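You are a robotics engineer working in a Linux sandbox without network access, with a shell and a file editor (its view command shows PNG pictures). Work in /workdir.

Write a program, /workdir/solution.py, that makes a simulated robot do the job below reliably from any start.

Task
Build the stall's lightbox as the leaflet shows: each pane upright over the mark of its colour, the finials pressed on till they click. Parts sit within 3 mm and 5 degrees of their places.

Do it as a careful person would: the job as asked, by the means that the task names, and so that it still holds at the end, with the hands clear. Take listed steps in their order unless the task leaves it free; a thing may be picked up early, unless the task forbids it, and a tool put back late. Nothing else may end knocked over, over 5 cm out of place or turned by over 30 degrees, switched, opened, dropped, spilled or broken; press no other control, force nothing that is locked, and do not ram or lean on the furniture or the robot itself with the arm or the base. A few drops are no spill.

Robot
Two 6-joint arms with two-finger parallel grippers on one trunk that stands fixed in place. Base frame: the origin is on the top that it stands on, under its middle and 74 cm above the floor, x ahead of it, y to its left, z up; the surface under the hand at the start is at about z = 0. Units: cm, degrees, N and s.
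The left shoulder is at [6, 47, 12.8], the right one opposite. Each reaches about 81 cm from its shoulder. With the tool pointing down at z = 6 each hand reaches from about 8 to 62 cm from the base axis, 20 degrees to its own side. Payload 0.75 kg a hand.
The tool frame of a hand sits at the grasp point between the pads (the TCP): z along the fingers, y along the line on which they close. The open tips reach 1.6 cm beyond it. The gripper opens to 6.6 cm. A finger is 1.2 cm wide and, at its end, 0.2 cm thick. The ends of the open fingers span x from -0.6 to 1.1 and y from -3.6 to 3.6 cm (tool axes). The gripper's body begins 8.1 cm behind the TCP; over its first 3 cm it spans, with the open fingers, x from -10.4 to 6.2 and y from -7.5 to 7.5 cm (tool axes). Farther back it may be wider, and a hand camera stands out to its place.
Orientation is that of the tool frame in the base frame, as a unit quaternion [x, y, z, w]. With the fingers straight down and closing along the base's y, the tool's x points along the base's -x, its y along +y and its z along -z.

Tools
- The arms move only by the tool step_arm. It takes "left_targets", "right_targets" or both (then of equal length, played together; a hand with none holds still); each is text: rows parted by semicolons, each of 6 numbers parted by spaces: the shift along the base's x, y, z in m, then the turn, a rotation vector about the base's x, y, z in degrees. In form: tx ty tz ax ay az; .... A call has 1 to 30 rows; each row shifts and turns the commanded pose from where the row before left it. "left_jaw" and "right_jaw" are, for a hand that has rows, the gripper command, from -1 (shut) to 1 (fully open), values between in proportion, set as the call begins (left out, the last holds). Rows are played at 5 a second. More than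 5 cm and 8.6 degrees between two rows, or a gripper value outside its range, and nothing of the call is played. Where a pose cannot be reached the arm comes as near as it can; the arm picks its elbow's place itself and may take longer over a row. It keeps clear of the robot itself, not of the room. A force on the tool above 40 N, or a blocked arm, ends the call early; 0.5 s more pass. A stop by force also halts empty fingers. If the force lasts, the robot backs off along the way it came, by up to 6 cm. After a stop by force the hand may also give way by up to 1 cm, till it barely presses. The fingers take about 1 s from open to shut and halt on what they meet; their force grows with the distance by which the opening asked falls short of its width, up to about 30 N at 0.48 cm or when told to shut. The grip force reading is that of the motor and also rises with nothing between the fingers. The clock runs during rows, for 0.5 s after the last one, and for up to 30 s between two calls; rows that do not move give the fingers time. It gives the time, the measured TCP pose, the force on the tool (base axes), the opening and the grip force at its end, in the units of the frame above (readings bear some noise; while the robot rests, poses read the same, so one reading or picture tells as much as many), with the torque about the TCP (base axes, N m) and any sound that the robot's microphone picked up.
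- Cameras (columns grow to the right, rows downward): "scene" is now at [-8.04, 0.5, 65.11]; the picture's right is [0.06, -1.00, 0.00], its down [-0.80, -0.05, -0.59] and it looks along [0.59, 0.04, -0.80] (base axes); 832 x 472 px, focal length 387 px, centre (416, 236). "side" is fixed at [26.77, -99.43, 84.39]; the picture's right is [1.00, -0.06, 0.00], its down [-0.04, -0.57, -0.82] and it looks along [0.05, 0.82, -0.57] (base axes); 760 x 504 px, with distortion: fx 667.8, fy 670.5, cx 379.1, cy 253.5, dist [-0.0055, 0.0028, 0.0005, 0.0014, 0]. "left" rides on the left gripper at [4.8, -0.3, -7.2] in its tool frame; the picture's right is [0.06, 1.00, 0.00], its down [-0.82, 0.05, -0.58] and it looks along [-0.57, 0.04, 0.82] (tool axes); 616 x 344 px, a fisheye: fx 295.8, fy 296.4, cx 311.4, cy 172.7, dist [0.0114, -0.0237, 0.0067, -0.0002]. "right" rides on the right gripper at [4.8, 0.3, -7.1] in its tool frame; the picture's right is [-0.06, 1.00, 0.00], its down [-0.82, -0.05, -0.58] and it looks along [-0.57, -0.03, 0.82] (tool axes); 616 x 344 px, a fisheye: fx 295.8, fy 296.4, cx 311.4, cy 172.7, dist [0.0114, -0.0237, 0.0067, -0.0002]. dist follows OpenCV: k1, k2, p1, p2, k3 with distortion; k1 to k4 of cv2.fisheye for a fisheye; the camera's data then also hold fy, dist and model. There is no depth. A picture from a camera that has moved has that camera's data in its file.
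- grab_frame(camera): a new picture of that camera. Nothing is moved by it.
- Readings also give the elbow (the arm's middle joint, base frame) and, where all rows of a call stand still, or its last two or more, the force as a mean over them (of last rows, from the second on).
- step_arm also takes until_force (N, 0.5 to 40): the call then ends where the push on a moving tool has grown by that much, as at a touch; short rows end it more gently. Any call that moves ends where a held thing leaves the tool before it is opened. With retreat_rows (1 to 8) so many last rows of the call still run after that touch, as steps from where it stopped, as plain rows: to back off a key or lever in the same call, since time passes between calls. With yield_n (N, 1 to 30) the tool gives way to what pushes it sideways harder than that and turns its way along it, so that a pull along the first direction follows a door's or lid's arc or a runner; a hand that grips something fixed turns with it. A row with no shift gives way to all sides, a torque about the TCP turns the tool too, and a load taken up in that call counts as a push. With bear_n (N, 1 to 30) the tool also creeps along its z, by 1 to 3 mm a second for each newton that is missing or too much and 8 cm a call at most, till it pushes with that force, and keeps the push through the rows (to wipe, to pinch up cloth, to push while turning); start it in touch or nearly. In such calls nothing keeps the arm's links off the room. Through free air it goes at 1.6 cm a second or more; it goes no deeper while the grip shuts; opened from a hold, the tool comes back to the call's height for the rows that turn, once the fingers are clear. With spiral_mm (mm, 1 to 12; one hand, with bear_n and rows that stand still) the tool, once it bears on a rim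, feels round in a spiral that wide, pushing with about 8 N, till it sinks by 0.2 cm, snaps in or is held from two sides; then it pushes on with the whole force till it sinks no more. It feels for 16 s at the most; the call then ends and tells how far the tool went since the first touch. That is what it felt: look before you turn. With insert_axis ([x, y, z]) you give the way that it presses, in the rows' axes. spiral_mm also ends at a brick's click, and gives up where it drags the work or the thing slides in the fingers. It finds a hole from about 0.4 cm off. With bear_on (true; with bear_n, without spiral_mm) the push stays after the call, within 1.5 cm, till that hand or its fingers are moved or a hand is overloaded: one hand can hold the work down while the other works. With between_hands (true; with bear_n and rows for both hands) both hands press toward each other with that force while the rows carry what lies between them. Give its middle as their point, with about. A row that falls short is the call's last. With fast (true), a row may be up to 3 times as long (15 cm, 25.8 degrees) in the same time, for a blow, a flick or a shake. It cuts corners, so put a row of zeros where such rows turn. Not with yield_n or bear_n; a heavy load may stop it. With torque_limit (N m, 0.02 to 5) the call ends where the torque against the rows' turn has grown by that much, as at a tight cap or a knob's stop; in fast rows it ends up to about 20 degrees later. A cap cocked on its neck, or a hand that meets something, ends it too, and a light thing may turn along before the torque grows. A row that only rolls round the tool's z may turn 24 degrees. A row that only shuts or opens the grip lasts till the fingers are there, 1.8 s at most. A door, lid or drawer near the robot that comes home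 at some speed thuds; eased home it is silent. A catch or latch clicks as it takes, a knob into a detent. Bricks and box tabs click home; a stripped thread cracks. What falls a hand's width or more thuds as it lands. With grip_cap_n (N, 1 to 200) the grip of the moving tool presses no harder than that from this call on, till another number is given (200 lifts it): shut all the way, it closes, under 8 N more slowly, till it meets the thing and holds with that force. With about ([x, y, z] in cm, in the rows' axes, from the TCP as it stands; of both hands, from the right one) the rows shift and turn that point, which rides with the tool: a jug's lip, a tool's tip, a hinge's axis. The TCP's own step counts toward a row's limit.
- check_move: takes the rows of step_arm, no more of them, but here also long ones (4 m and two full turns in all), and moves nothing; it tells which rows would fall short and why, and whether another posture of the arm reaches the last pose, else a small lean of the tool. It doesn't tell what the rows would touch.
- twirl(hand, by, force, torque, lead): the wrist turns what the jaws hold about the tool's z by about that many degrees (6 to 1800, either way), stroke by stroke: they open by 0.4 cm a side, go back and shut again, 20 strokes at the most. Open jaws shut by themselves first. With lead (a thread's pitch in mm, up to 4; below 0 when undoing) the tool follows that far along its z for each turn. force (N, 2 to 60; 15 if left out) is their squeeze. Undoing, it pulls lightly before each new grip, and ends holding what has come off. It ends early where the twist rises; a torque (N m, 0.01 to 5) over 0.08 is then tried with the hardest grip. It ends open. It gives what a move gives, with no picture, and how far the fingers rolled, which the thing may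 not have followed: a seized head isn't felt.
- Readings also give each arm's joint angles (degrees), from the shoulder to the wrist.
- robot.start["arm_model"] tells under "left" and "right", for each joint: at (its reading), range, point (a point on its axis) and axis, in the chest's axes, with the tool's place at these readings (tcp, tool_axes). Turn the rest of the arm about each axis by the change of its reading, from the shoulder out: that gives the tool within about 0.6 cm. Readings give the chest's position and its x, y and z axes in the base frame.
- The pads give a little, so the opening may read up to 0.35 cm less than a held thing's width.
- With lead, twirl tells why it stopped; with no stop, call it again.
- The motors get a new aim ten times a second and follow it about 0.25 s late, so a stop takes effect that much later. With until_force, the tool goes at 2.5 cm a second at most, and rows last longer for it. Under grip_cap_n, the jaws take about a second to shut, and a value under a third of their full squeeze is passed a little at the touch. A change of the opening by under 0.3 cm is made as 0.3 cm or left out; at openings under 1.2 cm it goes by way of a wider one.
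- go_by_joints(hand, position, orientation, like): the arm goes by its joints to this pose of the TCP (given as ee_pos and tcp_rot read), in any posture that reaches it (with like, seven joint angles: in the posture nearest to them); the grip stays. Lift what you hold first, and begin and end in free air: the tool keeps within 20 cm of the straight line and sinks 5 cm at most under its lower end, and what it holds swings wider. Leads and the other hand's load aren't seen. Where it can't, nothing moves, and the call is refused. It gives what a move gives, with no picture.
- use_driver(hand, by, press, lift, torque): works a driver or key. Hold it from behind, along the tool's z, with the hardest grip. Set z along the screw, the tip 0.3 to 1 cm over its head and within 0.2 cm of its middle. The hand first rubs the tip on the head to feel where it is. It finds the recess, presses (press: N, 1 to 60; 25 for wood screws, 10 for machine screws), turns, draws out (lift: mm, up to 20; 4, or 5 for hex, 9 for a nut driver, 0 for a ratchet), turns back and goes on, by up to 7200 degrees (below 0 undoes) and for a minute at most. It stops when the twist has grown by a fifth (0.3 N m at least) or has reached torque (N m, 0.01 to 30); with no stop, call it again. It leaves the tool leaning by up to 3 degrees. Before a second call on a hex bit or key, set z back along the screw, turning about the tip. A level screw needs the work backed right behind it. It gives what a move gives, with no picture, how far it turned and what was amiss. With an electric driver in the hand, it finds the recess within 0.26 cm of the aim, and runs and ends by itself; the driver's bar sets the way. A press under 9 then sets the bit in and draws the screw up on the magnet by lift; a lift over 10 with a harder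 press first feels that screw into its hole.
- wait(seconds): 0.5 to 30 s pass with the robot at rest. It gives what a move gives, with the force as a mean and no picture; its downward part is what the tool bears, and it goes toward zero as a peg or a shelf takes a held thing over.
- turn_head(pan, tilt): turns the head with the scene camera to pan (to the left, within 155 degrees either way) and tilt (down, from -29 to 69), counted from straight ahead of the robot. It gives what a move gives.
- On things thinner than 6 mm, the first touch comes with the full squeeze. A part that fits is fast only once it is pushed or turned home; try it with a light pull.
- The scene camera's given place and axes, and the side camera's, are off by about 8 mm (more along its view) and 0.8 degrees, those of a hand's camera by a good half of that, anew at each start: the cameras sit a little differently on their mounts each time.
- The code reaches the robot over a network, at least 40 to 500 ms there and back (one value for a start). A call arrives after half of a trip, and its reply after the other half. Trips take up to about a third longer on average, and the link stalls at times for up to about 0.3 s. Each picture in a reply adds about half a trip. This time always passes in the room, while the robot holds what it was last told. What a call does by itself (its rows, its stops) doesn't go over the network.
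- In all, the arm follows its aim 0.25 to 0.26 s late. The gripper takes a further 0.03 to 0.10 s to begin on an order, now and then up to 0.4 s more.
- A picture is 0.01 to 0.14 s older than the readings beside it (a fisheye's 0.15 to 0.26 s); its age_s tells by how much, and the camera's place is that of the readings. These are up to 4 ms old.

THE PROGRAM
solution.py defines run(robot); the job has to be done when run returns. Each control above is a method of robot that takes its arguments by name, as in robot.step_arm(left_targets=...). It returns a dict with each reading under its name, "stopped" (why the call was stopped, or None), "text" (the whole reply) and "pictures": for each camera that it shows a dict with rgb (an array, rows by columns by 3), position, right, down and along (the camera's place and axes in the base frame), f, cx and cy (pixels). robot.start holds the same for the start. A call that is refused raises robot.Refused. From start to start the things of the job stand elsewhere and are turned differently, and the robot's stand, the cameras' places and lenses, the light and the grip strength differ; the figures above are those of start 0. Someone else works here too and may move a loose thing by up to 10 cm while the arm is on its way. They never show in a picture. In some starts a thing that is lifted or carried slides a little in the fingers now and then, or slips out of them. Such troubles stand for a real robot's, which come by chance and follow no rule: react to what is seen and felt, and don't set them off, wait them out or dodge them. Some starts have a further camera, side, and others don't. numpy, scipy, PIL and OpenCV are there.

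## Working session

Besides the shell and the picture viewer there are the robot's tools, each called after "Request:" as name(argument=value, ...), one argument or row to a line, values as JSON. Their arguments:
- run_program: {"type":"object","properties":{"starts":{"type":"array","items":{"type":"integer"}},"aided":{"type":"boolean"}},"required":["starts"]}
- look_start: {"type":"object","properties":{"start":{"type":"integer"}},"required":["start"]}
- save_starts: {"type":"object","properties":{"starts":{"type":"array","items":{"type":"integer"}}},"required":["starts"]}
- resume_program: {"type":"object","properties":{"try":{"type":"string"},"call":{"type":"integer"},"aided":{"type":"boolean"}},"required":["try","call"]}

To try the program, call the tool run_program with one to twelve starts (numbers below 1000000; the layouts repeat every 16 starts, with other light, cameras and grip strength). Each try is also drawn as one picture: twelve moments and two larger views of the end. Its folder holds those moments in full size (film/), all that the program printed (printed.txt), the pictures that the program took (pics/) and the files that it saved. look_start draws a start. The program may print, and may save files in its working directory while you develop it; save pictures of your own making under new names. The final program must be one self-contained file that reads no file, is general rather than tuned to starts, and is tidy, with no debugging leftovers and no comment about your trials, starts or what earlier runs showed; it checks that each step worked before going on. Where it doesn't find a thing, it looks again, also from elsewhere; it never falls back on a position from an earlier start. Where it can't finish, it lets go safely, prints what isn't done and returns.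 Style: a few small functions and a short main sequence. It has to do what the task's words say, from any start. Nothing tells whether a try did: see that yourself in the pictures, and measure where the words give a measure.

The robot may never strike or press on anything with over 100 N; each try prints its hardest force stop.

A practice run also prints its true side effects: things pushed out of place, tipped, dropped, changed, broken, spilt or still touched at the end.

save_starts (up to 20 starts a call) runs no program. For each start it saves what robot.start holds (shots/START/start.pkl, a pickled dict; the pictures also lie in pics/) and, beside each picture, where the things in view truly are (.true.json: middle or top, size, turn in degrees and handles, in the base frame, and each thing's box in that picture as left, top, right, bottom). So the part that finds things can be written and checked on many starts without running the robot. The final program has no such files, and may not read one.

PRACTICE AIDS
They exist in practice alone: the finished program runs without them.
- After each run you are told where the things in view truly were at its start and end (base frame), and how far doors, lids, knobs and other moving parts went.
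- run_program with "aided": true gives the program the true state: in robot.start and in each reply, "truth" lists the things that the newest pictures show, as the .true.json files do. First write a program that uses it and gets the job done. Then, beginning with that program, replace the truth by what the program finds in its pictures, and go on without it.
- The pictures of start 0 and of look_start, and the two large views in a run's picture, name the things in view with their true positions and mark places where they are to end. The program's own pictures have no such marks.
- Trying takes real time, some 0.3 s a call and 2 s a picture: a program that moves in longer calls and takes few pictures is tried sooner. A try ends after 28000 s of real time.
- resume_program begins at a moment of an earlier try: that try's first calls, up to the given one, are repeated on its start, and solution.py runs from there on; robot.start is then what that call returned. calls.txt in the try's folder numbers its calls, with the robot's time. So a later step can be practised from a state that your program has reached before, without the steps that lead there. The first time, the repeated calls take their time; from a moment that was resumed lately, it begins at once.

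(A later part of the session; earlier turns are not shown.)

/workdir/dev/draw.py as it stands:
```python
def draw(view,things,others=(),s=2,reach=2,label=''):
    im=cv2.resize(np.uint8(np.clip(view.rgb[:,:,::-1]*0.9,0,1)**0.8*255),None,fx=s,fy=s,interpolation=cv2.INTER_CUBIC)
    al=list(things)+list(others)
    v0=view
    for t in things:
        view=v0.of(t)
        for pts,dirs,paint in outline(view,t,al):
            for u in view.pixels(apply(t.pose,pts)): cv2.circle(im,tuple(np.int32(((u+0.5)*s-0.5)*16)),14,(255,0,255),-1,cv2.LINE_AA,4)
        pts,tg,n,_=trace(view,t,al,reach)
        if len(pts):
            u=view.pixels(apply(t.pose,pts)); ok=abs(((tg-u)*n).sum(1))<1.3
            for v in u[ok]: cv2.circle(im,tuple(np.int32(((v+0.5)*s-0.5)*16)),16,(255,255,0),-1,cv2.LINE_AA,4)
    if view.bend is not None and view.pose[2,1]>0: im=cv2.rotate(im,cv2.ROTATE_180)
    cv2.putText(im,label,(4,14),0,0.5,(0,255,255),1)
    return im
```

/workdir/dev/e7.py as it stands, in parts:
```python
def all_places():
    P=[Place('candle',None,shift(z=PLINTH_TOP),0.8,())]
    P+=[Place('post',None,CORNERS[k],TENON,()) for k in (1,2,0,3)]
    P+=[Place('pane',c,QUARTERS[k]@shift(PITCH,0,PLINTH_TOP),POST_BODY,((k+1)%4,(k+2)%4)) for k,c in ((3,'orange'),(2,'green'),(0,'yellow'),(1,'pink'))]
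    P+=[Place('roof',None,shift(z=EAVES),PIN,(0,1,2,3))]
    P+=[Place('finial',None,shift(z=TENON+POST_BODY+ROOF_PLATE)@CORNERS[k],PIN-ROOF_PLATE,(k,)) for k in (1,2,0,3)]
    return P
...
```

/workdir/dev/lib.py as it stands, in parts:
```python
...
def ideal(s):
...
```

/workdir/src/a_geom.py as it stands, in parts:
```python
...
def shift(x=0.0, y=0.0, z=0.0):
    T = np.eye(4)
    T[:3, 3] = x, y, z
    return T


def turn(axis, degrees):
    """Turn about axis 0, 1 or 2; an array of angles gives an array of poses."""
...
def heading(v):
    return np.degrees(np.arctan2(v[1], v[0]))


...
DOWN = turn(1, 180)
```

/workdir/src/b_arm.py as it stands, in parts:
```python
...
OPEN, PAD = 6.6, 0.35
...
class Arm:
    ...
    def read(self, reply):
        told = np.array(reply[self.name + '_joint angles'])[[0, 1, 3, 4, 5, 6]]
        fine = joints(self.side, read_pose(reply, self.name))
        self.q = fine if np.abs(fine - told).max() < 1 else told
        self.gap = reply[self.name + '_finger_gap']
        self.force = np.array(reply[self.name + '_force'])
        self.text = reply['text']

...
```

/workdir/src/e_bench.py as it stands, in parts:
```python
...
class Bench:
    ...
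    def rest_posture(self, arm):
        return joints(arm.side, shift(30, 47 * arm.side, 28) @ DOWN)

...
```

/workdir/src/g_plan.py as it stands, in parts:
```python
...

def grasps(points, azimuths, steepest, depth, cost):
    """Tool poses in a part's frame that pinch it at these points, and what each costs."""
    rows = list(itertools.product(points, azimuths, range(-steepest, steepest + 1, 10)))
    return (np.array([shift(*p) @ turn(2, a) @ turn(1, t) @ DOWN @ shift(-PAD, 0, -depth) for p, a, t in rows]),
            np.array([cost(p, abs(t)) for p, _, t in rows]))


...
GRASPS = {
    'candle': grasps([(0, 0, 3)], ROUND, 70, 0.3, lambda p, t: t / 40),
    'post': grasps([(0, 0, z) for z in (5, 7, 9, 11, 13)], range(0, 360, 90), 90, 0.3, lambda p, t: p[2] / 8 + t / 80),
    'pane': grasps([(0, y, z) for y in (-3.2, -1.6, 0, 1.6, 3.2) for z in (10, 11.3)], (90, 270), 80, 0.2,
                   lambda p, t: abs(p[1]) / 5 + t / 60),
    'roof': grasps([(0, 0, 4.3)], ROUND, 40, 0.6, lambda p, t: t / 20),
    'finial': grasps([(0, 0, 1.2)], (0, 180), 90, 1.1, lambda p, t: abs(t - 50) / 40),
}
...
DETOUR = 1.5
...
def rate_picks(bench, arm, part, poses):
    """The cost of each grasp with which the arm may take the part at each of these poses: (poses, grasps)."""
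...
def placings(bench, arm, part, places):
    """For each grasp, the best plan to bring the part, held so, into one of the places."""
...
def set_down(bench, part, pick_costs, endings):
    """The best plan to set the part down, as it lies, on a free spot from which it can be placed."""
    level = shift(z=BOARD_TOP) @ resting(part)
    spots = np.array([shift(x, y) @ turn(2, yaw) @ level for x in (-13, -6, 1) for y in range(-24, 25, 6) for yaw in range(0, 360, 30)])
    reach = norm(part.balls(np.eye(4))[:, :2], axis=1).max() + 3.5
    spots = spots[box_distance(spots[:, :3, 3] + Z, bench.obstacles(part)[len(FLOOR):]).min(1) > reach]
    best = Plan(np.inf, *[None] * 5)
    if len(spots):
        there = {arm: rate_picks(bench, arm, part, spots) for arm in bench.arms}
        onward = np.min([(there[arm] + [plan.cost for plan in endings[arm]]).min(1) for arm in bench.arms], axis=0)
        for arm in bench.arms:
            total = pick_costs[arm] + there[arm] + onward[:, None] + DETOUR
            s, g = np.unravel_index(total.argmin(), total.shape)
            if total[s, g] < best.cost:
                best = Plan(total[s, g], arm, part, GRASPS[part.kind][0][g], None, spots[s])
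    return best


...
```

```bash
cd /workdir; cat src/h_handle.py dev/e7.py dev/dbg.py dev/mk.sh dev/lib.py dev/t26.py
```

```text
# ---------------------------------------------------------------- taking and placing a part

FIXED = np.full(6, 1e-4)


def sight(bench, arm, part):
    """Fits a loose part to a new picture of the camera whose hand is to take it."""
    view = bench.look(arm)
    view.spread, others = FIXED, [bench.plinth] + bench.parts
    search([view], part, others, np.diag([0.5, 0.5, 0.05, 0, 0, 3]))
    part.spread = np.r_[0.3, 0.3, 0.1, 1, 1, 3]
    adjust([view], [part], others)
    return part.fit > 0.5 and part.support > 15


def check_grip(arm):
    if abs(arm.gap - WIDTH[arm.held.kind] + 0.1) > min(0.6, 0.5 * WIDTH[arm.held.kind]):
        part, arm.held = arm.held, None
        raise Trouble('the %s is not in the fingers' % part)


def pick(bench, plan):
    arm, part = plan.arm, plan.part
    at = part.pose @ plan.grasp
    bench.make_way(arm, arm.posture(np.array([at @ BACK, at, LIFT @ at])))
    bench.travel(arm, arm.posture(at @ BACK), opening=OPEN)
    if not sight(bench, arm, part):
        raise Trouble('the %s is not where it was' % part)
    at = part.pose @ plan.grasp
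    arm.creep(at @ shift(z=-3), opening=OPENING[part.kind])
    arm.creep(at @ shift(z=-0.8))
    arm.settle(at, within=0.12)
    arm.jaws(0)
    # The fingers centre the part and square it to their pads.
    slip = unnudge(inv(arm.tool()) @ part.pose @ plan.grasp) * [1, 0, 1, 0, 1, 0]
    arm.held, arm.grip = part, nudge(slip) @ inv(plan.grasp)
    check_grip(arm)
    arm.creep(LIFT @ arm.tool())
    check_grip(arm)


class Watch:
    """The free arm's camera, looking at a joint from two sides while the other arm works on it."""

    def __init__(self, bench, plan):
        self.bench, self.part, self.arm, self.free = bench, plan.part, plan.arm, plan.arm.partner
        arm, free, entry = self.arm, self.free, plan.place.entry
        half = BLOCKS[self.part.kind][0][1]
        foot = np.array([[x, y, 0.2] for x in (-half[0], half[0]) for y in (-half[1], half[1])])
        joint = apply(shift(z=entry) @ plan.goal, np.vstack([foot, foot + 1.5 * Z]))
        around = np.vstack([apply(shift(z=entry) @ plan.goal, foot + 2 * half[2] * Z), joint[:4] * [1.3, 1.3, 0] + 4 * Z])
        target, at = joint.mean(0), shift(z=plan.early) @ plan.goal @ inv(arm.grip)
        sweep = np.vstack([bench.body(arm), bench.body(arm, arm.posture(np.array([at, at @ BACK])))])
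        best = 35 if target[2] < 10 else 14
        q = bench.viewpoints(free, target, (15, 19, 24, 30), best + np.array([-12, 0, 12, 26]), 12)
        q = q[bench.room(free, q, bench.obstacles(), OPEN, balls=sweep) > 1]
        if not len(q):
            raise Trouble('the place of the %s cannot be seen' % self.part)
        rays, boxes = (free.tool(q) @ free.mount())[:, :3, 3] - target, bench.obstacles(self.part)
        cost = (norm(rays, axis=1) / 15 + 2 / slack(q) + np.abs(np.degrees(np.arcsin(unit(rays)[:, 2])) - best) / 35
                - 3 * bench.visible(free, q, joint, boxes) - bench.visible(free, q, around, boxes))
        level = unit(rays[:, :2])
        pairs = cost + cost[:, None] + 3 * (level @ level.T) ** 4 + cdist(q, q, 'chebyshev') / 150
        pairs += np.abs(q - free.aim).max(1)[:, None] / 300
        self.stations = []
        for _ in range(8):
            k = pairs[self.stations[0][0]].argmin() if self.stations else pairs.min(1).argmin()
            way = bench.route(free, q[k])
            if way is None:
                pairs[:, k] = pairs[k] = np.inf
            elif self.stations:
                self.stations = [self.stations[0][1], q[k]]
                return
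            else:
                free.follow(way, opening=OPEN)
                self.stations = [(k, q[k])]
        raise Trouble('the place of the %s cannot be seen' % self.part)

    def views(self):
        bench, arm = self.bench, self.arm
        first, then = bench.look(self.free), arm.tool()
        self.stations.reverse()
        bench.travel(self.free, self.stations[0])
        views = [first, bench.look(self.free)]
        if arm.held:
            first.carried = {arm.held: arm.tool() @ inv(then)}
        return views + ([] if self.part.kind == 'pane' else [bench.look(arm)])

    def measure(self):
        """Fits the part, the posts and the cameras to new pictures."""
        bench, part, views = self.bench, self.part, self.views()
        posts = [p for p in bench.posts.values() if p is not part]
        for post in posts:
            post.spread = np.r_[0.04, 0.04, 0.02, 1, 1, 1]
        # Between the pads a part can slide, and swing about the line on which they close.
        tool = self.arm.tool()
        swing = np.r_[np.cross(np.radians(tool[:3, 1]), part.pose[:3, 3] - tool[:3, 3]), tool[:3, 1]]
        search(views, part, bench.parts, np.array([np.r_[0.6 * tool[:3, 0], 0, 0, 0], np.r_[0.6 * tool[:3, 2], 0, 0, 0],
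                                                   np.r_[0.15 * tool[:3, 1], 0, 0, 0], 7 * swing]))
        part.spread = np.r_[0.3, 0.3, 0.3, 2, 2, 2]
        adjust(views, [bench.plinth, part] + posts, bench.parts, (8, 4, 2))
        return part.fit > 0.5 and part.support > 20

    def measure_load(self):
        arm = self.arm
        check_grip(arm)
        if not (self.measure() or self.measure()):
            raise Trouble('the %s cannot be made out in the fingers' % self.part)
        arm.grip = inv(arm.tool()) @ arm.held.pose


def pin_tops(poses):
    return np.array([apply(T, [0, 0, TENON + POST_BODY + 1]) @ [1, 1j, 0] for T in poses])


def leaning(bench, plan):
    """The goal, moved along with the tops of the posts that take the part."""
    if not plan.place.corners:
        return plan.goal
    should = pin_tops([CORNERS[k] for k in plan.place.corners])
    are = pin_tops([bench.posts[k].pose for k in plan.place.corners])
    spin = np.angle(((are - are.mean()) * (should - should.mean()).conj()).sum(), deg=True)
    off = are.mean() - should.mean()
    return moved(plan.goal, [off.real, off.imag, 0, 0, 0, spin])


def splay(bench, plan):
    """How far the two posts of a pane stand wider apart at their tops than they should."""
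    a, b = pin_tops([bench.posts[k].pose for k in plan.place.corners])
    return abs(a - b) - 2 * PITCH


def enter(bench, plan, watch):
    """Touches down lightly, a little elsewhere each time, till the part sinks into its joint."""
    arm, hover, misses = plan.arm, HOVER[plan.part.kind], 0
    for _ in range(16):
        watch.measure_load()
        mouth = shift(z=plan.place.entry) @ leaning(bench, plan)
        off = gap_between(mouth, arm.held.pose)
        near = norm(off[:2]) < 0.5 and norm(off[3:5]) < 3.5
        if near and off[2] < -0.35:
            return
        if off[2] < (0.2 if near else hover - 0.8):
            arm.creep(shift(z=(0.4 if near else hover - 0.5) - off[2]) @ arm.tool(), learn=0)
        if not near or off[2] > 1:
            arm.settle(shift(z=hover - 0.6) @ mouth @ inv(arm.grip), arm.grip, 0.15)
            arm.creep(shift(z=0.5) @ mouth @ inv(arm.grip))
            continue
        aside = 0.05 * np.sqrt(max(misses - 1, 0)) * np.array([np.cos(2.4 * misses), np.sin(2.4 * misses)])
        over = shift(*aside, 0.25) @ mouth @ inv(arm.grip)
        arm.settle(over, arm.grip)
        arm.creep(shift(z=-0.95) @ over, learn=0)
        if arm.tool()[2, 3] > over[2, 3] - 0.5:
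            arm.creep(shift(z=0.7) @ arm.tool(), learn=0)
        misses += 1
    raise Trouble('the %s does not go in' % plan.part)


def slide(plan, start, end, goal):
    """Moves a part that is in its joint from one height over its goal to another, in short steps."""
    for height in np.linspace(start, end, int(abs(end - start) / 1.1) + 2)[1:]:
        plan.arm.creep(shift(z=height) @ goal @ inv(plan.arm.grip), learn=0.5 * (height > 0))


def insert(bench, plan, watch):
    arm, entry = plan.arm, plan.place.entry
    for _ in range(4):
        enter(bench, plan, watch)
        if plan.part.kind != 'pane':
            return slide(plan, entry - 0.7, -0.3, leaning(bench, plan))
        slide(plan, entry - 0.7, 5, plan.goal)
        watch.measure_load()
        print('splay', splay(bench, plan))
        if splay(bench, plan) < 0.45:
            return slide(plan, 5, plan.early or -0.3, plan.goal)
        slide(plan, 5, entry + HOVER['pane'], plan.goal)
    raise Trouble('the %s does not stay in its grooves' % plan.part)


def press(arm):
    """Pushes down harder and harder, keeping the tool over its spot, till something clicks."""
    bias, below = arm.bias, shift(z=-0.9) @ arm.tool()
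    for _ in range(12):
        arm.creep(below, learn=0.8)
        print('press', arm.force, gap_between(below, arm.tool()), arm.gap)
        if 'click' in arm.text or arm.force[2] > 32:
            break
    clicked, arm.bias = 'click' in arm.text, bias
    return clicked


def let_go(bench, arm):
    bench.sync()
    arm.creep(arm.tool(), learn=0)
    arm.jaws(min(OPEN, arm.gap + LET_GO))
    arm.held = None
    arm.creep(arm.tool() @ BACK, learn=0)


def fit_part(bench, plan):
    arm, part, place = plan.arm, plan.part, plan.place
    pick(bench, plan)
    over = arm.posture(shift(z=place.entry + HOVER[part.kind]) @ plan.goal @ inv(arm.grip))
    bench.make_way(arm, np.array([over, arm.posture(plan.goal @ inv(arm.grip))]))
    bench.travel(arm, over)
    check_grip(arm)
    watch = Watch(bench, plan)
    insert(bench, plan, watch)
    if part.kind == 'finial' and not press(arm):
        print('no click')
    let_go(bench, arm)
    part.pose = plan.goal
    seen = watch.measure()
    print(part, 'seen', seen, gap_between(plan.goal, part.pose))
    part.placed = True
    if part.kind == 'post':
        bench.posts[[np.allclose(T, place.pose) for T in CORNERS].index(True)] = part
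def all_places():
    P=[Place('candle',None,shift(z=PLINTH_TOP),0.8,())]
    P+=[Place('post',None,CORNERS[k],TENON,()) for k in (1,2,0,3)]
    P+=[Place('pane',c,QUARTERS[k]@shift(PITCH,0,PLINTH_TOP),POST_BODY,((k+1)%4,(k+2)%4)) for k,c in ((3,'orange'),(2,'green'),(0,'yellow'),(1,'pink'))]
    P+=[Place('roof',None,shift(z=EAVES),PIN,(0,1,2,3))]
    P+=[Place('finial',None,shift(z=TENON+POST_BODY+ROOF_PLATE)@CORNERS[k],PIN-ROOF_PLATE,(k,)) for k in (1,2,0,3)]
    return P
RESUME='/workdir/runs/014_start0/k010_job7_c320.pkl'
def run(robot):
    watchdog(2400)
    if RESUME: bench,(first,)=resume(robot,RESUME)
    else:
        bench=begin(robot); L,R=bench.arms; first=0
        for a in bench.arms: a.follow([bench.rest_posture(a)])
        bench.robot.turn_head(pan=0,tilt=55)
        find_plinth(bench); bench.parts=truth_parts(bench)
        for a in (L,R):
            calibrate_on_plinth(bench,a); print(a.name,a.error,np.abs([gap_between(a.tool(q)@a.mount(),seen) for q,seen,_ in a.sightings]).max(0))
            if a is L: bench.park(a)
    DBG['bench']=bench
    for i,place in list(enumerate(all_places()))[first:]:
        keep(bench,'job%d'%i,i)
        P=plans(bench,[p for p in bench.parts if p.kind==place.kind and p.colour==place.colour and not p.placed],[place])
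        if not P: print('NO PLAN',place.kind,place.colour); continue
        p=P[0]; T=p.goal@p.grasp
        print('JOB',i,place.kind,place.colour,p.arm.name,'cost %.1f z %.1f tilt %+.0f az %.0f early %d t=%.0f'%(p.cost,p.grasp[2,3],angle(T[:3,2],-Z)*np.sign(T[2,0]),heading(T[:3,2]),p.early,bench.robot.t))
        fit_part(bench,p)
    for a in bench.arms: bench.park(a)


# ======== practice-only helpers
import pickle, time, faulthandler, threading, os, sys
np.set_printoptions(suppress=True,linewidth=200,precision=2)
def watchdog(seconds):
    def bark():
        print('WATCHDOG', flush=True); faulthandler.dump_traceback(file=sys.stdout); sys.stdout.flush()
        import _thread; _thread.interrupt_main()
        k=threading.Timer(20, lambda: os._exit(3)); k.daemon=True; k.start()
    t = threading.Timer(seconds, bark); t.daemon = True; t.start(); return t
class Spy:
    def __init__(s,robot): s.r=robot; s.start=robot.start; s.Refused=robot.Refused; s.last=robot.start; s.n=0; s.truth=robot.start.get('truth'); s.t=0; s.log=[]
    def __getattr__(s,k):
        f=getattr(s.r,k)
        def g(**a):
            r=f(**a); s.n+=1; s.truth=r.get('truth',s.truth); s.t=r.get('time_s',s.t)
            if 'time_s' in r:
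                s.last=r
                extra=[l for l in r['text'].split('\n') if not l.startswith(('time_s','left_','right_','chest','head','left joints','right joints'))]
                if extra or r['stopped']: print('   #%d t=%.0f'%(s.n,s.t),r['stopped'] or '',extra)
            return r
        return g
def true_things(bench,name):
    tr=bench.robot.truth; C=np.array(bench.robot.C)
    return [(np.array(t['centre'])-[C[0],C[1],0],t['yaw'],t['tilt']) for t in tr if name in t['name']]
def true_near(bench,part):
    c=apply(part.pose,[0,0,{'post':8.05,'pane':6.25,'roof':2.7,'finial':1.3,'candle':3.35}[part.kind]])
    L=true_things(bench,part.kind)
    if not L: return 'no truth'
    t=min(L,key=lambda t:norm(t[0]-c))
    return '%s true %s yaw %d tilt %d | est-true %s yaw %.1f tilt %.1f'%(part,t[0],t[1],t[2],c-t[0],heading(part.pose[:,0]),angle(part.pose[:3,2],Z))
def snap(bench,view,things,label='',s=1.5):
    bench.snaps=getattr(bench,'snaps',0)+1
    cv2.imwrite('s%03d_%s.jpg'%(bench.snaps,label.replace(' ','_')),draw(view,things,[bench.plinth]+bench.parts,s=s,label='%d %s'%(bench.snaps,label)),[cv2.IMWRITE_JPEG_QUALITY,88])
class Pk(pickle.Pickler):
    def persistent_id(s,o):
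        if isinstance(o,type) and o.__module__=='<run_path>': return o.__name__
        if isinstance(o,Spy): return 'None'
        if isinstance(o,np.ndarray) and o.dtype==np.float32 and o.ndim==3: return 'blank'
def keep(bench,label,*objs):
    bench.kept=getattr(bench,'kept',0)+1
    with open('k%03d_%s_c%d.pkl'%(bench.kept,label,bench.robot.n),'wb') as f: Pk(f).dump((bench,bench.robot.truth,getattr(bench.robot,'C',None),objs))
def truth_parts(bench):
    out=[]
    for t in bench.robot.start['truth']:
        k=t['name'].split()[-1]
        if k not in BLOCKS: continue
        c=np.array(t['centre'])-[bench.robot.C[0],bench.robot.C[1],0]
        if k=='finial': T=shift(*c)@turn(2,t['yaw'])@turn(1,90)@shift(z=-1.3)
        else: T=shift(*c)@turn(2,t['yaw']+(90 if k=='pane' else 0))@shift(z=-t['size'][2]/2)
        out.append(Part(k,T,t['name'].split()[0] if k=='pane' else None))
    return out
def begin(robot):
    spy=Spy(robot); bench=Bench(spy)
    if spy.truth: spy.C=[t for t in spy.truth if 'plinth' in t['name']][0]['centre']
    return bench
class Upk(pickle.Unpickler):
    def persistent_load(s,n): return None if n=='None' else np.zeros((344,616,3),'f4') if n=='blank' else globals()[n]
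def resume(robot,path):
    bench,truth,C,objs=Upk(open(path,'rb')).load()
    spy=Spy(robot); spy.C=C; spy.truth=spy.truth or truth; spy.n=int(path.split('_c')[-1][:-4]); bench.robot=spy
    for a in bench.arms:
        a.robot=spy
        if getattr(a,'open_view',None) is None: a.open_view=View(pickle.load(open('/workdir/shots/0/start.pkl','rb'))['pictures'][a.name],a.tool()@a.mount(),np.ones(6),a); a.open_view.cover_fingers(a.mount(),OPEN)
    return bench,objs
def tru(bench,part):
    c=apply(part.pose,[0,0,{'post':8.05,'pane':6.25,'roof':2.7,'finial':1.3,'candle':3.35}[part.kind]])
    return min(true_things(bench,part.kind),key=lambda t:norm(t[0]-c))
_adjust=adjust; DBG=dict(bench=None,tag='',snap=True)
def adjust(views,things,others=(),reaches=(6,3,2)):
    b=DBG['bench']; real=[t for t in things if isinstance(t,Part)]
    if b is None or not real or sys._getframe(1).f_code.co_name not in ('sight','measure'): return _adjust(views,things,others,reaches)
    before=[t.pose for t in list(views)+list(things)]; _adjust(views,things,others,reaches); p=real[0]
    who=sys._getframe(2).f_code.co_name; b.snaps=getattr(b,'snaps',0)+1
    print(' [%d] #%d %s %s fit %.2f/%d moved %s'%(b.snaps,b.robot.n,who,true_near(b,p) if b.robot.truth else p,p.fit,p.support,gap_between(before[len(views)+list(things).index(p)],p.pose)))
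    ims=[draw(v,things,[b.plinth]+b.parts,s=1,label='%d %s %s'%(b.snaps,who,v.arm.name if v.arm else 'scene')) for v in views]
    cv2.imwrite('s%03d_%s.jpg'%(b.snaps,p.kind),np.hstack(ims) if len({i.shape for i in ims})==1 else ims[0],[cv2.IMWRITE_JPEG_QUALITY,85])
    if DBG['snap']:
        vs=[copy.copy(v) for v in views]
        for v,T in zip(vs,before): v.rgb=np.float16(v.rgb); v.fitted=v.pose; v.pose=T
        with open('v%03d_%s.pkl'%(b.snaps,p.kind),'wb') as f: Pk(f).dump((b,b.robot.truth,b.robot.C if b.robot.truth else None,(vs,list(things),before[len(views):])))
#!/bin/bash
# mk.sh [dev files...]: solution.py = sources + practice-only files
cd /workdir; cat src/*.py "$@" > solution.py; python3 -m py_compile solution.py
import glob,pickle,json,sys,os,time
exec(''.join(open(f).read() for f in sorted(glob.glob('/workdir/src/*.py'))))
np.set_printoptions(suppress=True,linewidth=170,precision=2)
exec(open('/workdir/dev/draw.py').read())
def loadpic(f):
    d=json.load(open(f[:-4]+'.json')); d['rgb']=cv2.imread(f)[:,:,::-1].copy(); return d
def sheet(ims,cols,out='/workdir/v.png'):
    h=max(i.shape[0] for i in ims); w=max(i.shape[1] for i in ims)
    ims=[np.pad(i,((0,h-i.shape[0]),(0,w-i.shape[1]),(0,0))) for i in ims]
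    while len(ims)%cols: ims.append(np.zeros_like(ims[0]))
    cv2.imwrite(out,np.vstack([np.hstack(ims[i:i+cols]) for i in range(0,len(ims),cols)]))
def nominal(h):
    sd=SIDES[h]; r=unit(np.array([0.06*sd,0.998,0])); a=np.array([-0.574,0.0345*sd,0.818]); a=unit(a-r*(r@a))
    M=shift(4.75,-0.29*sd,-7.09); M[:3,:3]=np.column_stack([r,np.cross(a,r),a]); return M

class Upk(pickle.Unpickler):
    def persistent_load(s,n): return None if n=='None' else np.zeros((344,616,3),'f4') if n=='blank' else globals()[n]
def unkeep(f): return Upk(open(f,'rb')).load()
def true_parts(tr,C):
    out=[]
    for t in tr:
        k=t['name'].split()[-1]
        if k not in BLOCKS: continue
        c=np.array(t['centre'])-[C[0],C[1],0]
        if k=='finial' or (k=='candle' and t['tilt']>60): T=shift(*c)@turn(2,t['yaw'])@turn(1,90)@shift(z=-1.3 if k=='finial' else -3.35)
        else: T=shift(*c)@turn(2,t['yaw']+(90 if k=='pane' else 0))@shift(z=-t['size'][2]/2)
        out.append(Part(k,T,t['name'].split()[0] if k=='pane' else None))
    return out
def ideal(s):
    st=pickle.load(open('/workdir/shots/%d/start.pkl'%s,'rb')); tr={}
    for f in glob.glob('/workdir/shots/%d/pics/*.true.json'%s):
        for t in json.load(open(f))['things']: tr[(t['name'],tuple(t.get('centre',())))]=t
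    tr=list(tr.values())
    class R:
        start=st
        def grab_frame(s,camera): return st
    b=Bench(R()); C=[t for t in tr if 'plinth' in t['name']][0]['centre']; b.head=shift(-C[0],-C[1])
    for a in b.arms: a.base=b.head
    b.parts=true_parts(tr,C); return b,C
exec(open('/workdir/dev/lib.py').read())
src=open('/workdir/dev/e7.py').read(); exec(src[:src.index('RESUME')])
for s in map(int,sys.argv[1:]):
    b,C=ideal(s); P=all_places(); out=[]; t0=time.time()
    for a in b.arms: a.q=a.aim=b.rest_posture(a)
    groups=[[p] for p in P[:10]]+[P[10:]]
    for g in groups:
        g=list(g)
        for _ in range(10):
            if not g: break
            parts=[p for p in b.parts if p.kind==g[0].kind and p.colour==g[0].colour and not p.placed]
            if not parts: out.append('none'); break
            try: p=choose(b,parts,g)
            except Trouble as t: out.append('NO '+str(parts[0])); parts[0].placed=True; parts[0].pose=g[0].pose; g.pop(0); continue
            T=p.goal@p.grasp; out.append('%s%s%s %.1f/%d%s'%(str(p.part)[:3],'>' if p.giver else '_' if p.place is None else ' ',p.arm.name[0].upper(),p.cost,angle(T[:3,2],-Z),'e%d'%p.early if p.early else ''))
            p.part.pose=p.goal
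            if p.place is not None: p.part.placed=True; g=[x for x in g if x is not p.place]
    print(s,'y%d'%C[1],' | '.join(out),'%.0fs'%(time.time()-t0),flush=True)
```

```bash
cd /workdir; cat > dev/t27.py <<'EOF'
exec(open('/workdir/dev/lib.py').read())
src=open('/workdir/dev/e7.py').read(); exec(src[:src.index('RESUME')])
for s in map(int,sys.argv[1:]):
    b,C=ideal(s); P=all_places()
    for a in b.arms: a.q=a.aim=b.rest_posture(a)
    for g in P[:10]:
        p=[p for p in b.parts if p.kind==g.kind and p.colour==g.colour and not p.placed][0]; p.pose=g.pose; p.placed=True
    F=[p for p in b.parts if p.kind=='finial']
    print('start',s,'C',C)
    E={(a.name,g.corners[0]):np.array([p.cost for p in placings(b,a,F[0],[g])]) for a in b.arms for g in P[10:]} if F else {}
    tilts=np.arange(-90,91,10)
    if s==int(sys.argv[1]) or True:
        for k,c in E.items(): print('  place',k,'tilts ok',sorted(set(np.abs(tilts[np.isfinite(c[:19])]))))
    for f in F:
        print(' finial',f.pose[:3,3],'yaw %.0f'%heading(f.pose[:3,2]))
        for a in b.arms:
            c=rate_picks(b,a,f,[f.pose])[0]
            print('    ',a.name,sorted(set(np.abs(np.r_[tilts,tilts][np.isfinite(c)]))),[ '%d:%.1f'%(k[1],(c+e).min()) for k,e in E.items() if k[0]==a.name])
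EOF
timeout 250 python3 dev/t27.py 0 2 4 2>&1 | sed 's/np.int64//g; s/[()]//g'
```

```text
start 0 C [36.8, 2.0, 2.8]
  place 'left', 1 tilts ok [30, 50]
  place 'left', 2 tilts ok [10, 20, 30, 40, 50, 60, 70, 80, 90]
  place 'left', 0 tilts ok [20, 30, 40, 50, 60, 70, 80]
  place 'left', 3 tilts ok [0, 10, 20, 30, 40, 50, 60, 70, 80, 90]
  place 'right', 1 tilts ok [20, 30, 40, 50, 60, 70, 80, 90]
  place 'right', 2 tilts ok [40, 50]
  place 'right', 0 tilts ok [0, 10, 20, 30, 40, 50, 60, 70, 80, 90]
  place 'right', 3 tilts ok [30, 40, 50, 60, 70, 80]
 finial [ -5.53 -11.87   1.6 ] yaw 132
     left [] ['1:inf', '2:inf', '0:inf', '3:inf']
     right [] ['1:inf', '2:inf', '0:inf', '3:inf']
 finial [-15.09   6.5    1.6 ] yaw 58
     left [40, 50] ['1:3.4', '2:2.4', '0:2.4', '3:2.3']
     right [] ['1:inf', '2:inf', '0:inf', '3:inf']
 finial [ -9.25 -24.16   1.6 ] yaw 16
     left [] ['1:inf', '2:inf', '0:inf', '3:inf']
     right [40, 50, 60, 70, 80, 90] ['1:2.3', '2:3.1', '0:2.2', '3:2.4']
 finial [ -5.86 -28.2    1.6 ] yaw -136
     left [] ['1:inf', '2:inf', '0:inf', '3:inf']
     right [70, 80, 90] ['1:2.8', '2:inf', '0:2.7', '3:2.9']
start 2 C [36.8, -3.0, 2.8]
  place 'left', 1 tilts ok []
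  place 'left', 2 tilts ok [20, 30, 40, 50, 60, 70, 80, 90]
  place 'left', 0 tilts ok [30, 40, 50, 60, 70, 80]
  place 'left', 3 tilts ok [10, 20, 30, 40, 50, 60, 70, 80, 90]
  place 'right', 1 tilts ok [10, 20, 30, 40, 50, 60, 70, 80, 90]
  place 'right', 2 tilts ok [30, 40, 50, 60, 70]
  place 'right', 0 tilts ok [0, 10, 20, 30, 40, 50, 60, 70, 80, 90]
  place 'right', 3 tilts ok [20, 30, 40, 50, 60, 70, 80]
 finial [-10.66   9.12   1.6 ] yaw 163
     left [40, 50, 60, 70] ['1:inf', '2:1.9', '0:1.9', '3:1.8']
     right [50, 60, 70] ['1:2.9', '2:3.2', '0:2.8', '3:2.9']
 finial [  4.67 -25.38   1.6 ] yaw 80
     left [] ['1:inf', '2:inf', '0:inf', '3:inf']
     right [60, 70, 80, 90] ['1:2.3', '2:3.9', '0:2.3', '3:2.3']
 finial [ -7.46 -25.14   1.6 ] yaw -105
     left [] ['1:inf', '2:inf', '0:inf', '3:inf']
     right [50, 60, 70, 80, 90] ['1:3.1', '2:4.7', '0:3.1', '3:3.2']
 finial [-13.32 -28.3    1.6 ] yaw 38
     left [] ['1:inf', '2:inf', '0:inf', '3:inf']
     right [50, 60, 70, 80, 90] ['1:2.6', '2:3.0', '0:2.6', '3:2.6']
start 4 C [36.8, 12.0, 2.8]
  place 'left', 1 tilts ok [10, 20, 30, 40, 50, 60, 70]
  place 'left', 2 tilts ok [0, 10, 20, 30, 40, 50, 60, 70, 80, 90]
  place 'left', 0 tilts ok [0, 10, 20, 30, 40, 50, 60, 70, 80, 90]
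  place 'left', 3 tilts ok [0, 10, 20, 30, 40, 50, 60, 70, 80, 90]
  place 'right', 1 tilts ok [40, 50, 60, 70, 80, 90]
  place 'right', 2 tilts ok []
  place 'right', 0 tilts ok [20, 30, 40, 50, 60, 70, 80, 90]
  place 'right', 3 tilts ok [50, 60, 70, 80]
 finial [-12.6  -12.78   1.6 ] yaw -179
     left [50, 60, 70, 80, 90] ['1:3.1', '2:2.2', '0:2.2', '3:2.1']
     right [50, 60, 70, 80, 90] ['1:2.3', '2:inf', '0:2.2', '3:2.8']
 finial [-19.37   6.93   0.8 ] yaw 42
     left [40, 50, 80, 90] ['1:2.4', '2:2.3', '0:2.3', '3:2.3']
     right [] ['1:inf', '2:inf', '0:inf', '3:inf']
 finial [-14.7  -26.81   1.6 ] yaw 175
     left [] ['1:inf', '2:inf', '0:inf', '3:inf']
     right [40, 50, 60, 70, 80, 90] ['1:2.0', '2:inf', '0:1.9', '3:2.4']
 finial [ -3.41 -36.58   1.6 ] yaw 172
     left [] ['1:inf', '2:inf', '0:inf', '3:inf']
     right [70, 80, 90] ['1:3.1', '2:inf', '0:3.1', '3:3.4']
```

```bash
cd /workdir; ls runs/019_start0 | head -80; ls runs/014_start0 | grep '^k'; ls start0/pics
```

```text
calls.txt
film
film.png
k011_job7_c320.pkl
k012_job8_c369.pkl
pics
printed.txt
s046_pane.jpg
s047_pane.jpg
s048_pane.jpg
s049_pane.jpg
s050_pane.jpg
s051_pane.jpg
s052_pane.jpg
s053_pane.jpg
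solution.py
v046_pane.pkl
v047_pane.pkl
v048_pane.pkl
v049_pane.pkl
v050_pane.pkl
v051_pane.pkl
v052_pane.pkl
v053_pane.pkl
k008_job5_c193.pkl
k009_job6_c282.pkl
k010_job7_c320.pkl
k011_job8_c430.pkl
k012_job9_c536.pkl
000_left.json
000_left.png
000_right.json
000_right.png
000_scene.json
000_scene.png
000_side.json
000_side.png
```

View /workdir/start0/pics/000_scene.png

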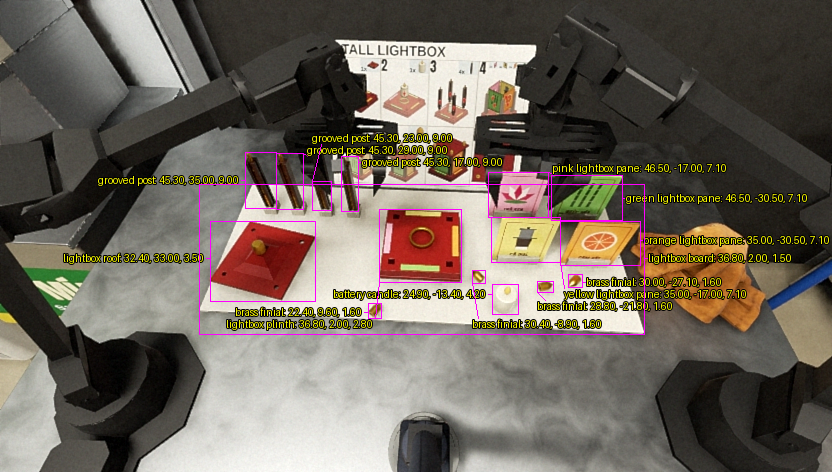

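View /workdir/start0/pics/000_side.png

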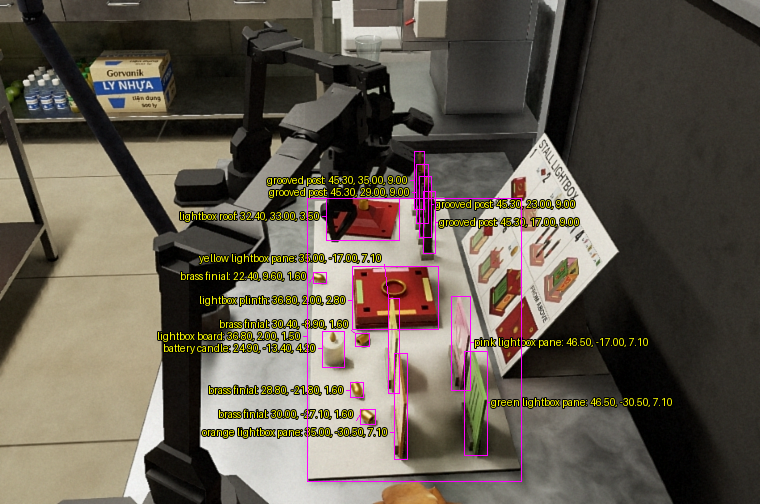

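```bash
cd /workdir; python3 - <<'EOF'
import re
p='src/g_plan.py'; s=open(p).read()
s=s.replace('''def grasps(points, azimuths, steepest, depth, cost):
    """Tool poses in a part's frame that pinch it at these points, and what each costs."""
    rows = list(itertools.product(points, azimuths, range(-steepest, steepest + 1, 10)))
    return (np.array([shift(*p) @ turn(2, a) @ turn(1, t) @ DOWN @ shift(-PAD, 0, -depth) for p, a, t in rows]),
            np.array([cost(p, abs(t)) for p, _, t in rows]))
''','''def grasps(points, azimuths, tilts, depth, cost, skews=(0,)):
    """Tool poses in a part's frame that pinch it at these points, and what it costs to place it so.

    A skewed grasp serves only to move a part that lies in a tight spot.
    """
    rows = list(itertools.product(points, skews, azimuths, tilts))
    return (np.array([shift(*p) @ turn(0, s) @ turn(2, a) @ turn(1, t) @ DOWN @ shift(-PAD, 0, -depth) for p, s, a, t in rows]),
            np.array([np.inf if s else cost(p, abs(t)) for p, s, _, t in rows]))


def up_to(limit):
    return range(-limit, limit + 1, 10)
''')
s=s.replace("ROUND, 70, 0.3","ROUND, up_to(70), 0.3").replace("range(0, 360, 90), 90, 0.3","range(0, 360, 90), up_to(90), 0.3").replace("(90, 270), 80, 0.2","(90, 270), up_to(80), 0.2").replace("ROUND, 40, 0.6","ROUND, up_to(40), 0.6")
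s=s.replace("(0, 180), 90, 1.1, lambda p, t: abs(t - 50) / 40),","(0, 180), up_to(140), 1.1, lambda p, t: abs(t - 50) / 40 + max(t - 90, 0), (0, -25, 25, 90)),")
s=s.replace("total = pick_costs[arm] + there[arm] + onward[:, None] + DETOUR","total = pick_costs[arm] + np.isinf(GRASPS[part.kind][1]) + there[arm] + onward[:, None] + DETOUR")
open(p,'w').write(s)
EOF
timeout 550 python3 dev/t26.py 0 1 3 2>&1
```

```text
0 y2 can R 1.5/10 | pos L 3.2/50 | pos L 2.5/10 | pos L 2.4/30 | pos L 2.0/0 | ora R 3.0/40e1 | gre R 2.4/30 | yel R 3.6/50e1 | pin>L 4.3/20 | roo L 1.9/20 | fin R 2.2/50 | fin L 2.3/40 | fin R 2.5/80 | fin_R 4.6/50 | fin L 2.2/50 27s
1 y2 can L 1.5/10 | pos L 3.2/50 | pos L 2.5/10 | pos L 2.4/30 | pos L 2.0/0 | ora R 3.0/40e1 | gre R 2.4/30 | yel R 3.6/50e1 | pin>L 4.3/20 | roo L 1.9/20 | fin R 2.2/60 | fin R 2.1/50 | fin R 2.6/70 | fin_L 4.2/50 | fin L 1.7/50 25s
3 y2 can L 1.3/10 | pos L 3.2/50 | pos L 2.5/10 | pos L 2.5/30 | pos L 2.0/0 | ora R 3.0/40e1 | gre R 2.4/30 | yel R 3.6/50e1 | pin>L 4.3/20 | roo L 1.9/20 | fin R 2.0/50 | fin R 2.4/50 | fin_R 4.0/30 | fin R 1.9/50 | fin_L 5.2/50 | fin L 1.8/50 43s
```

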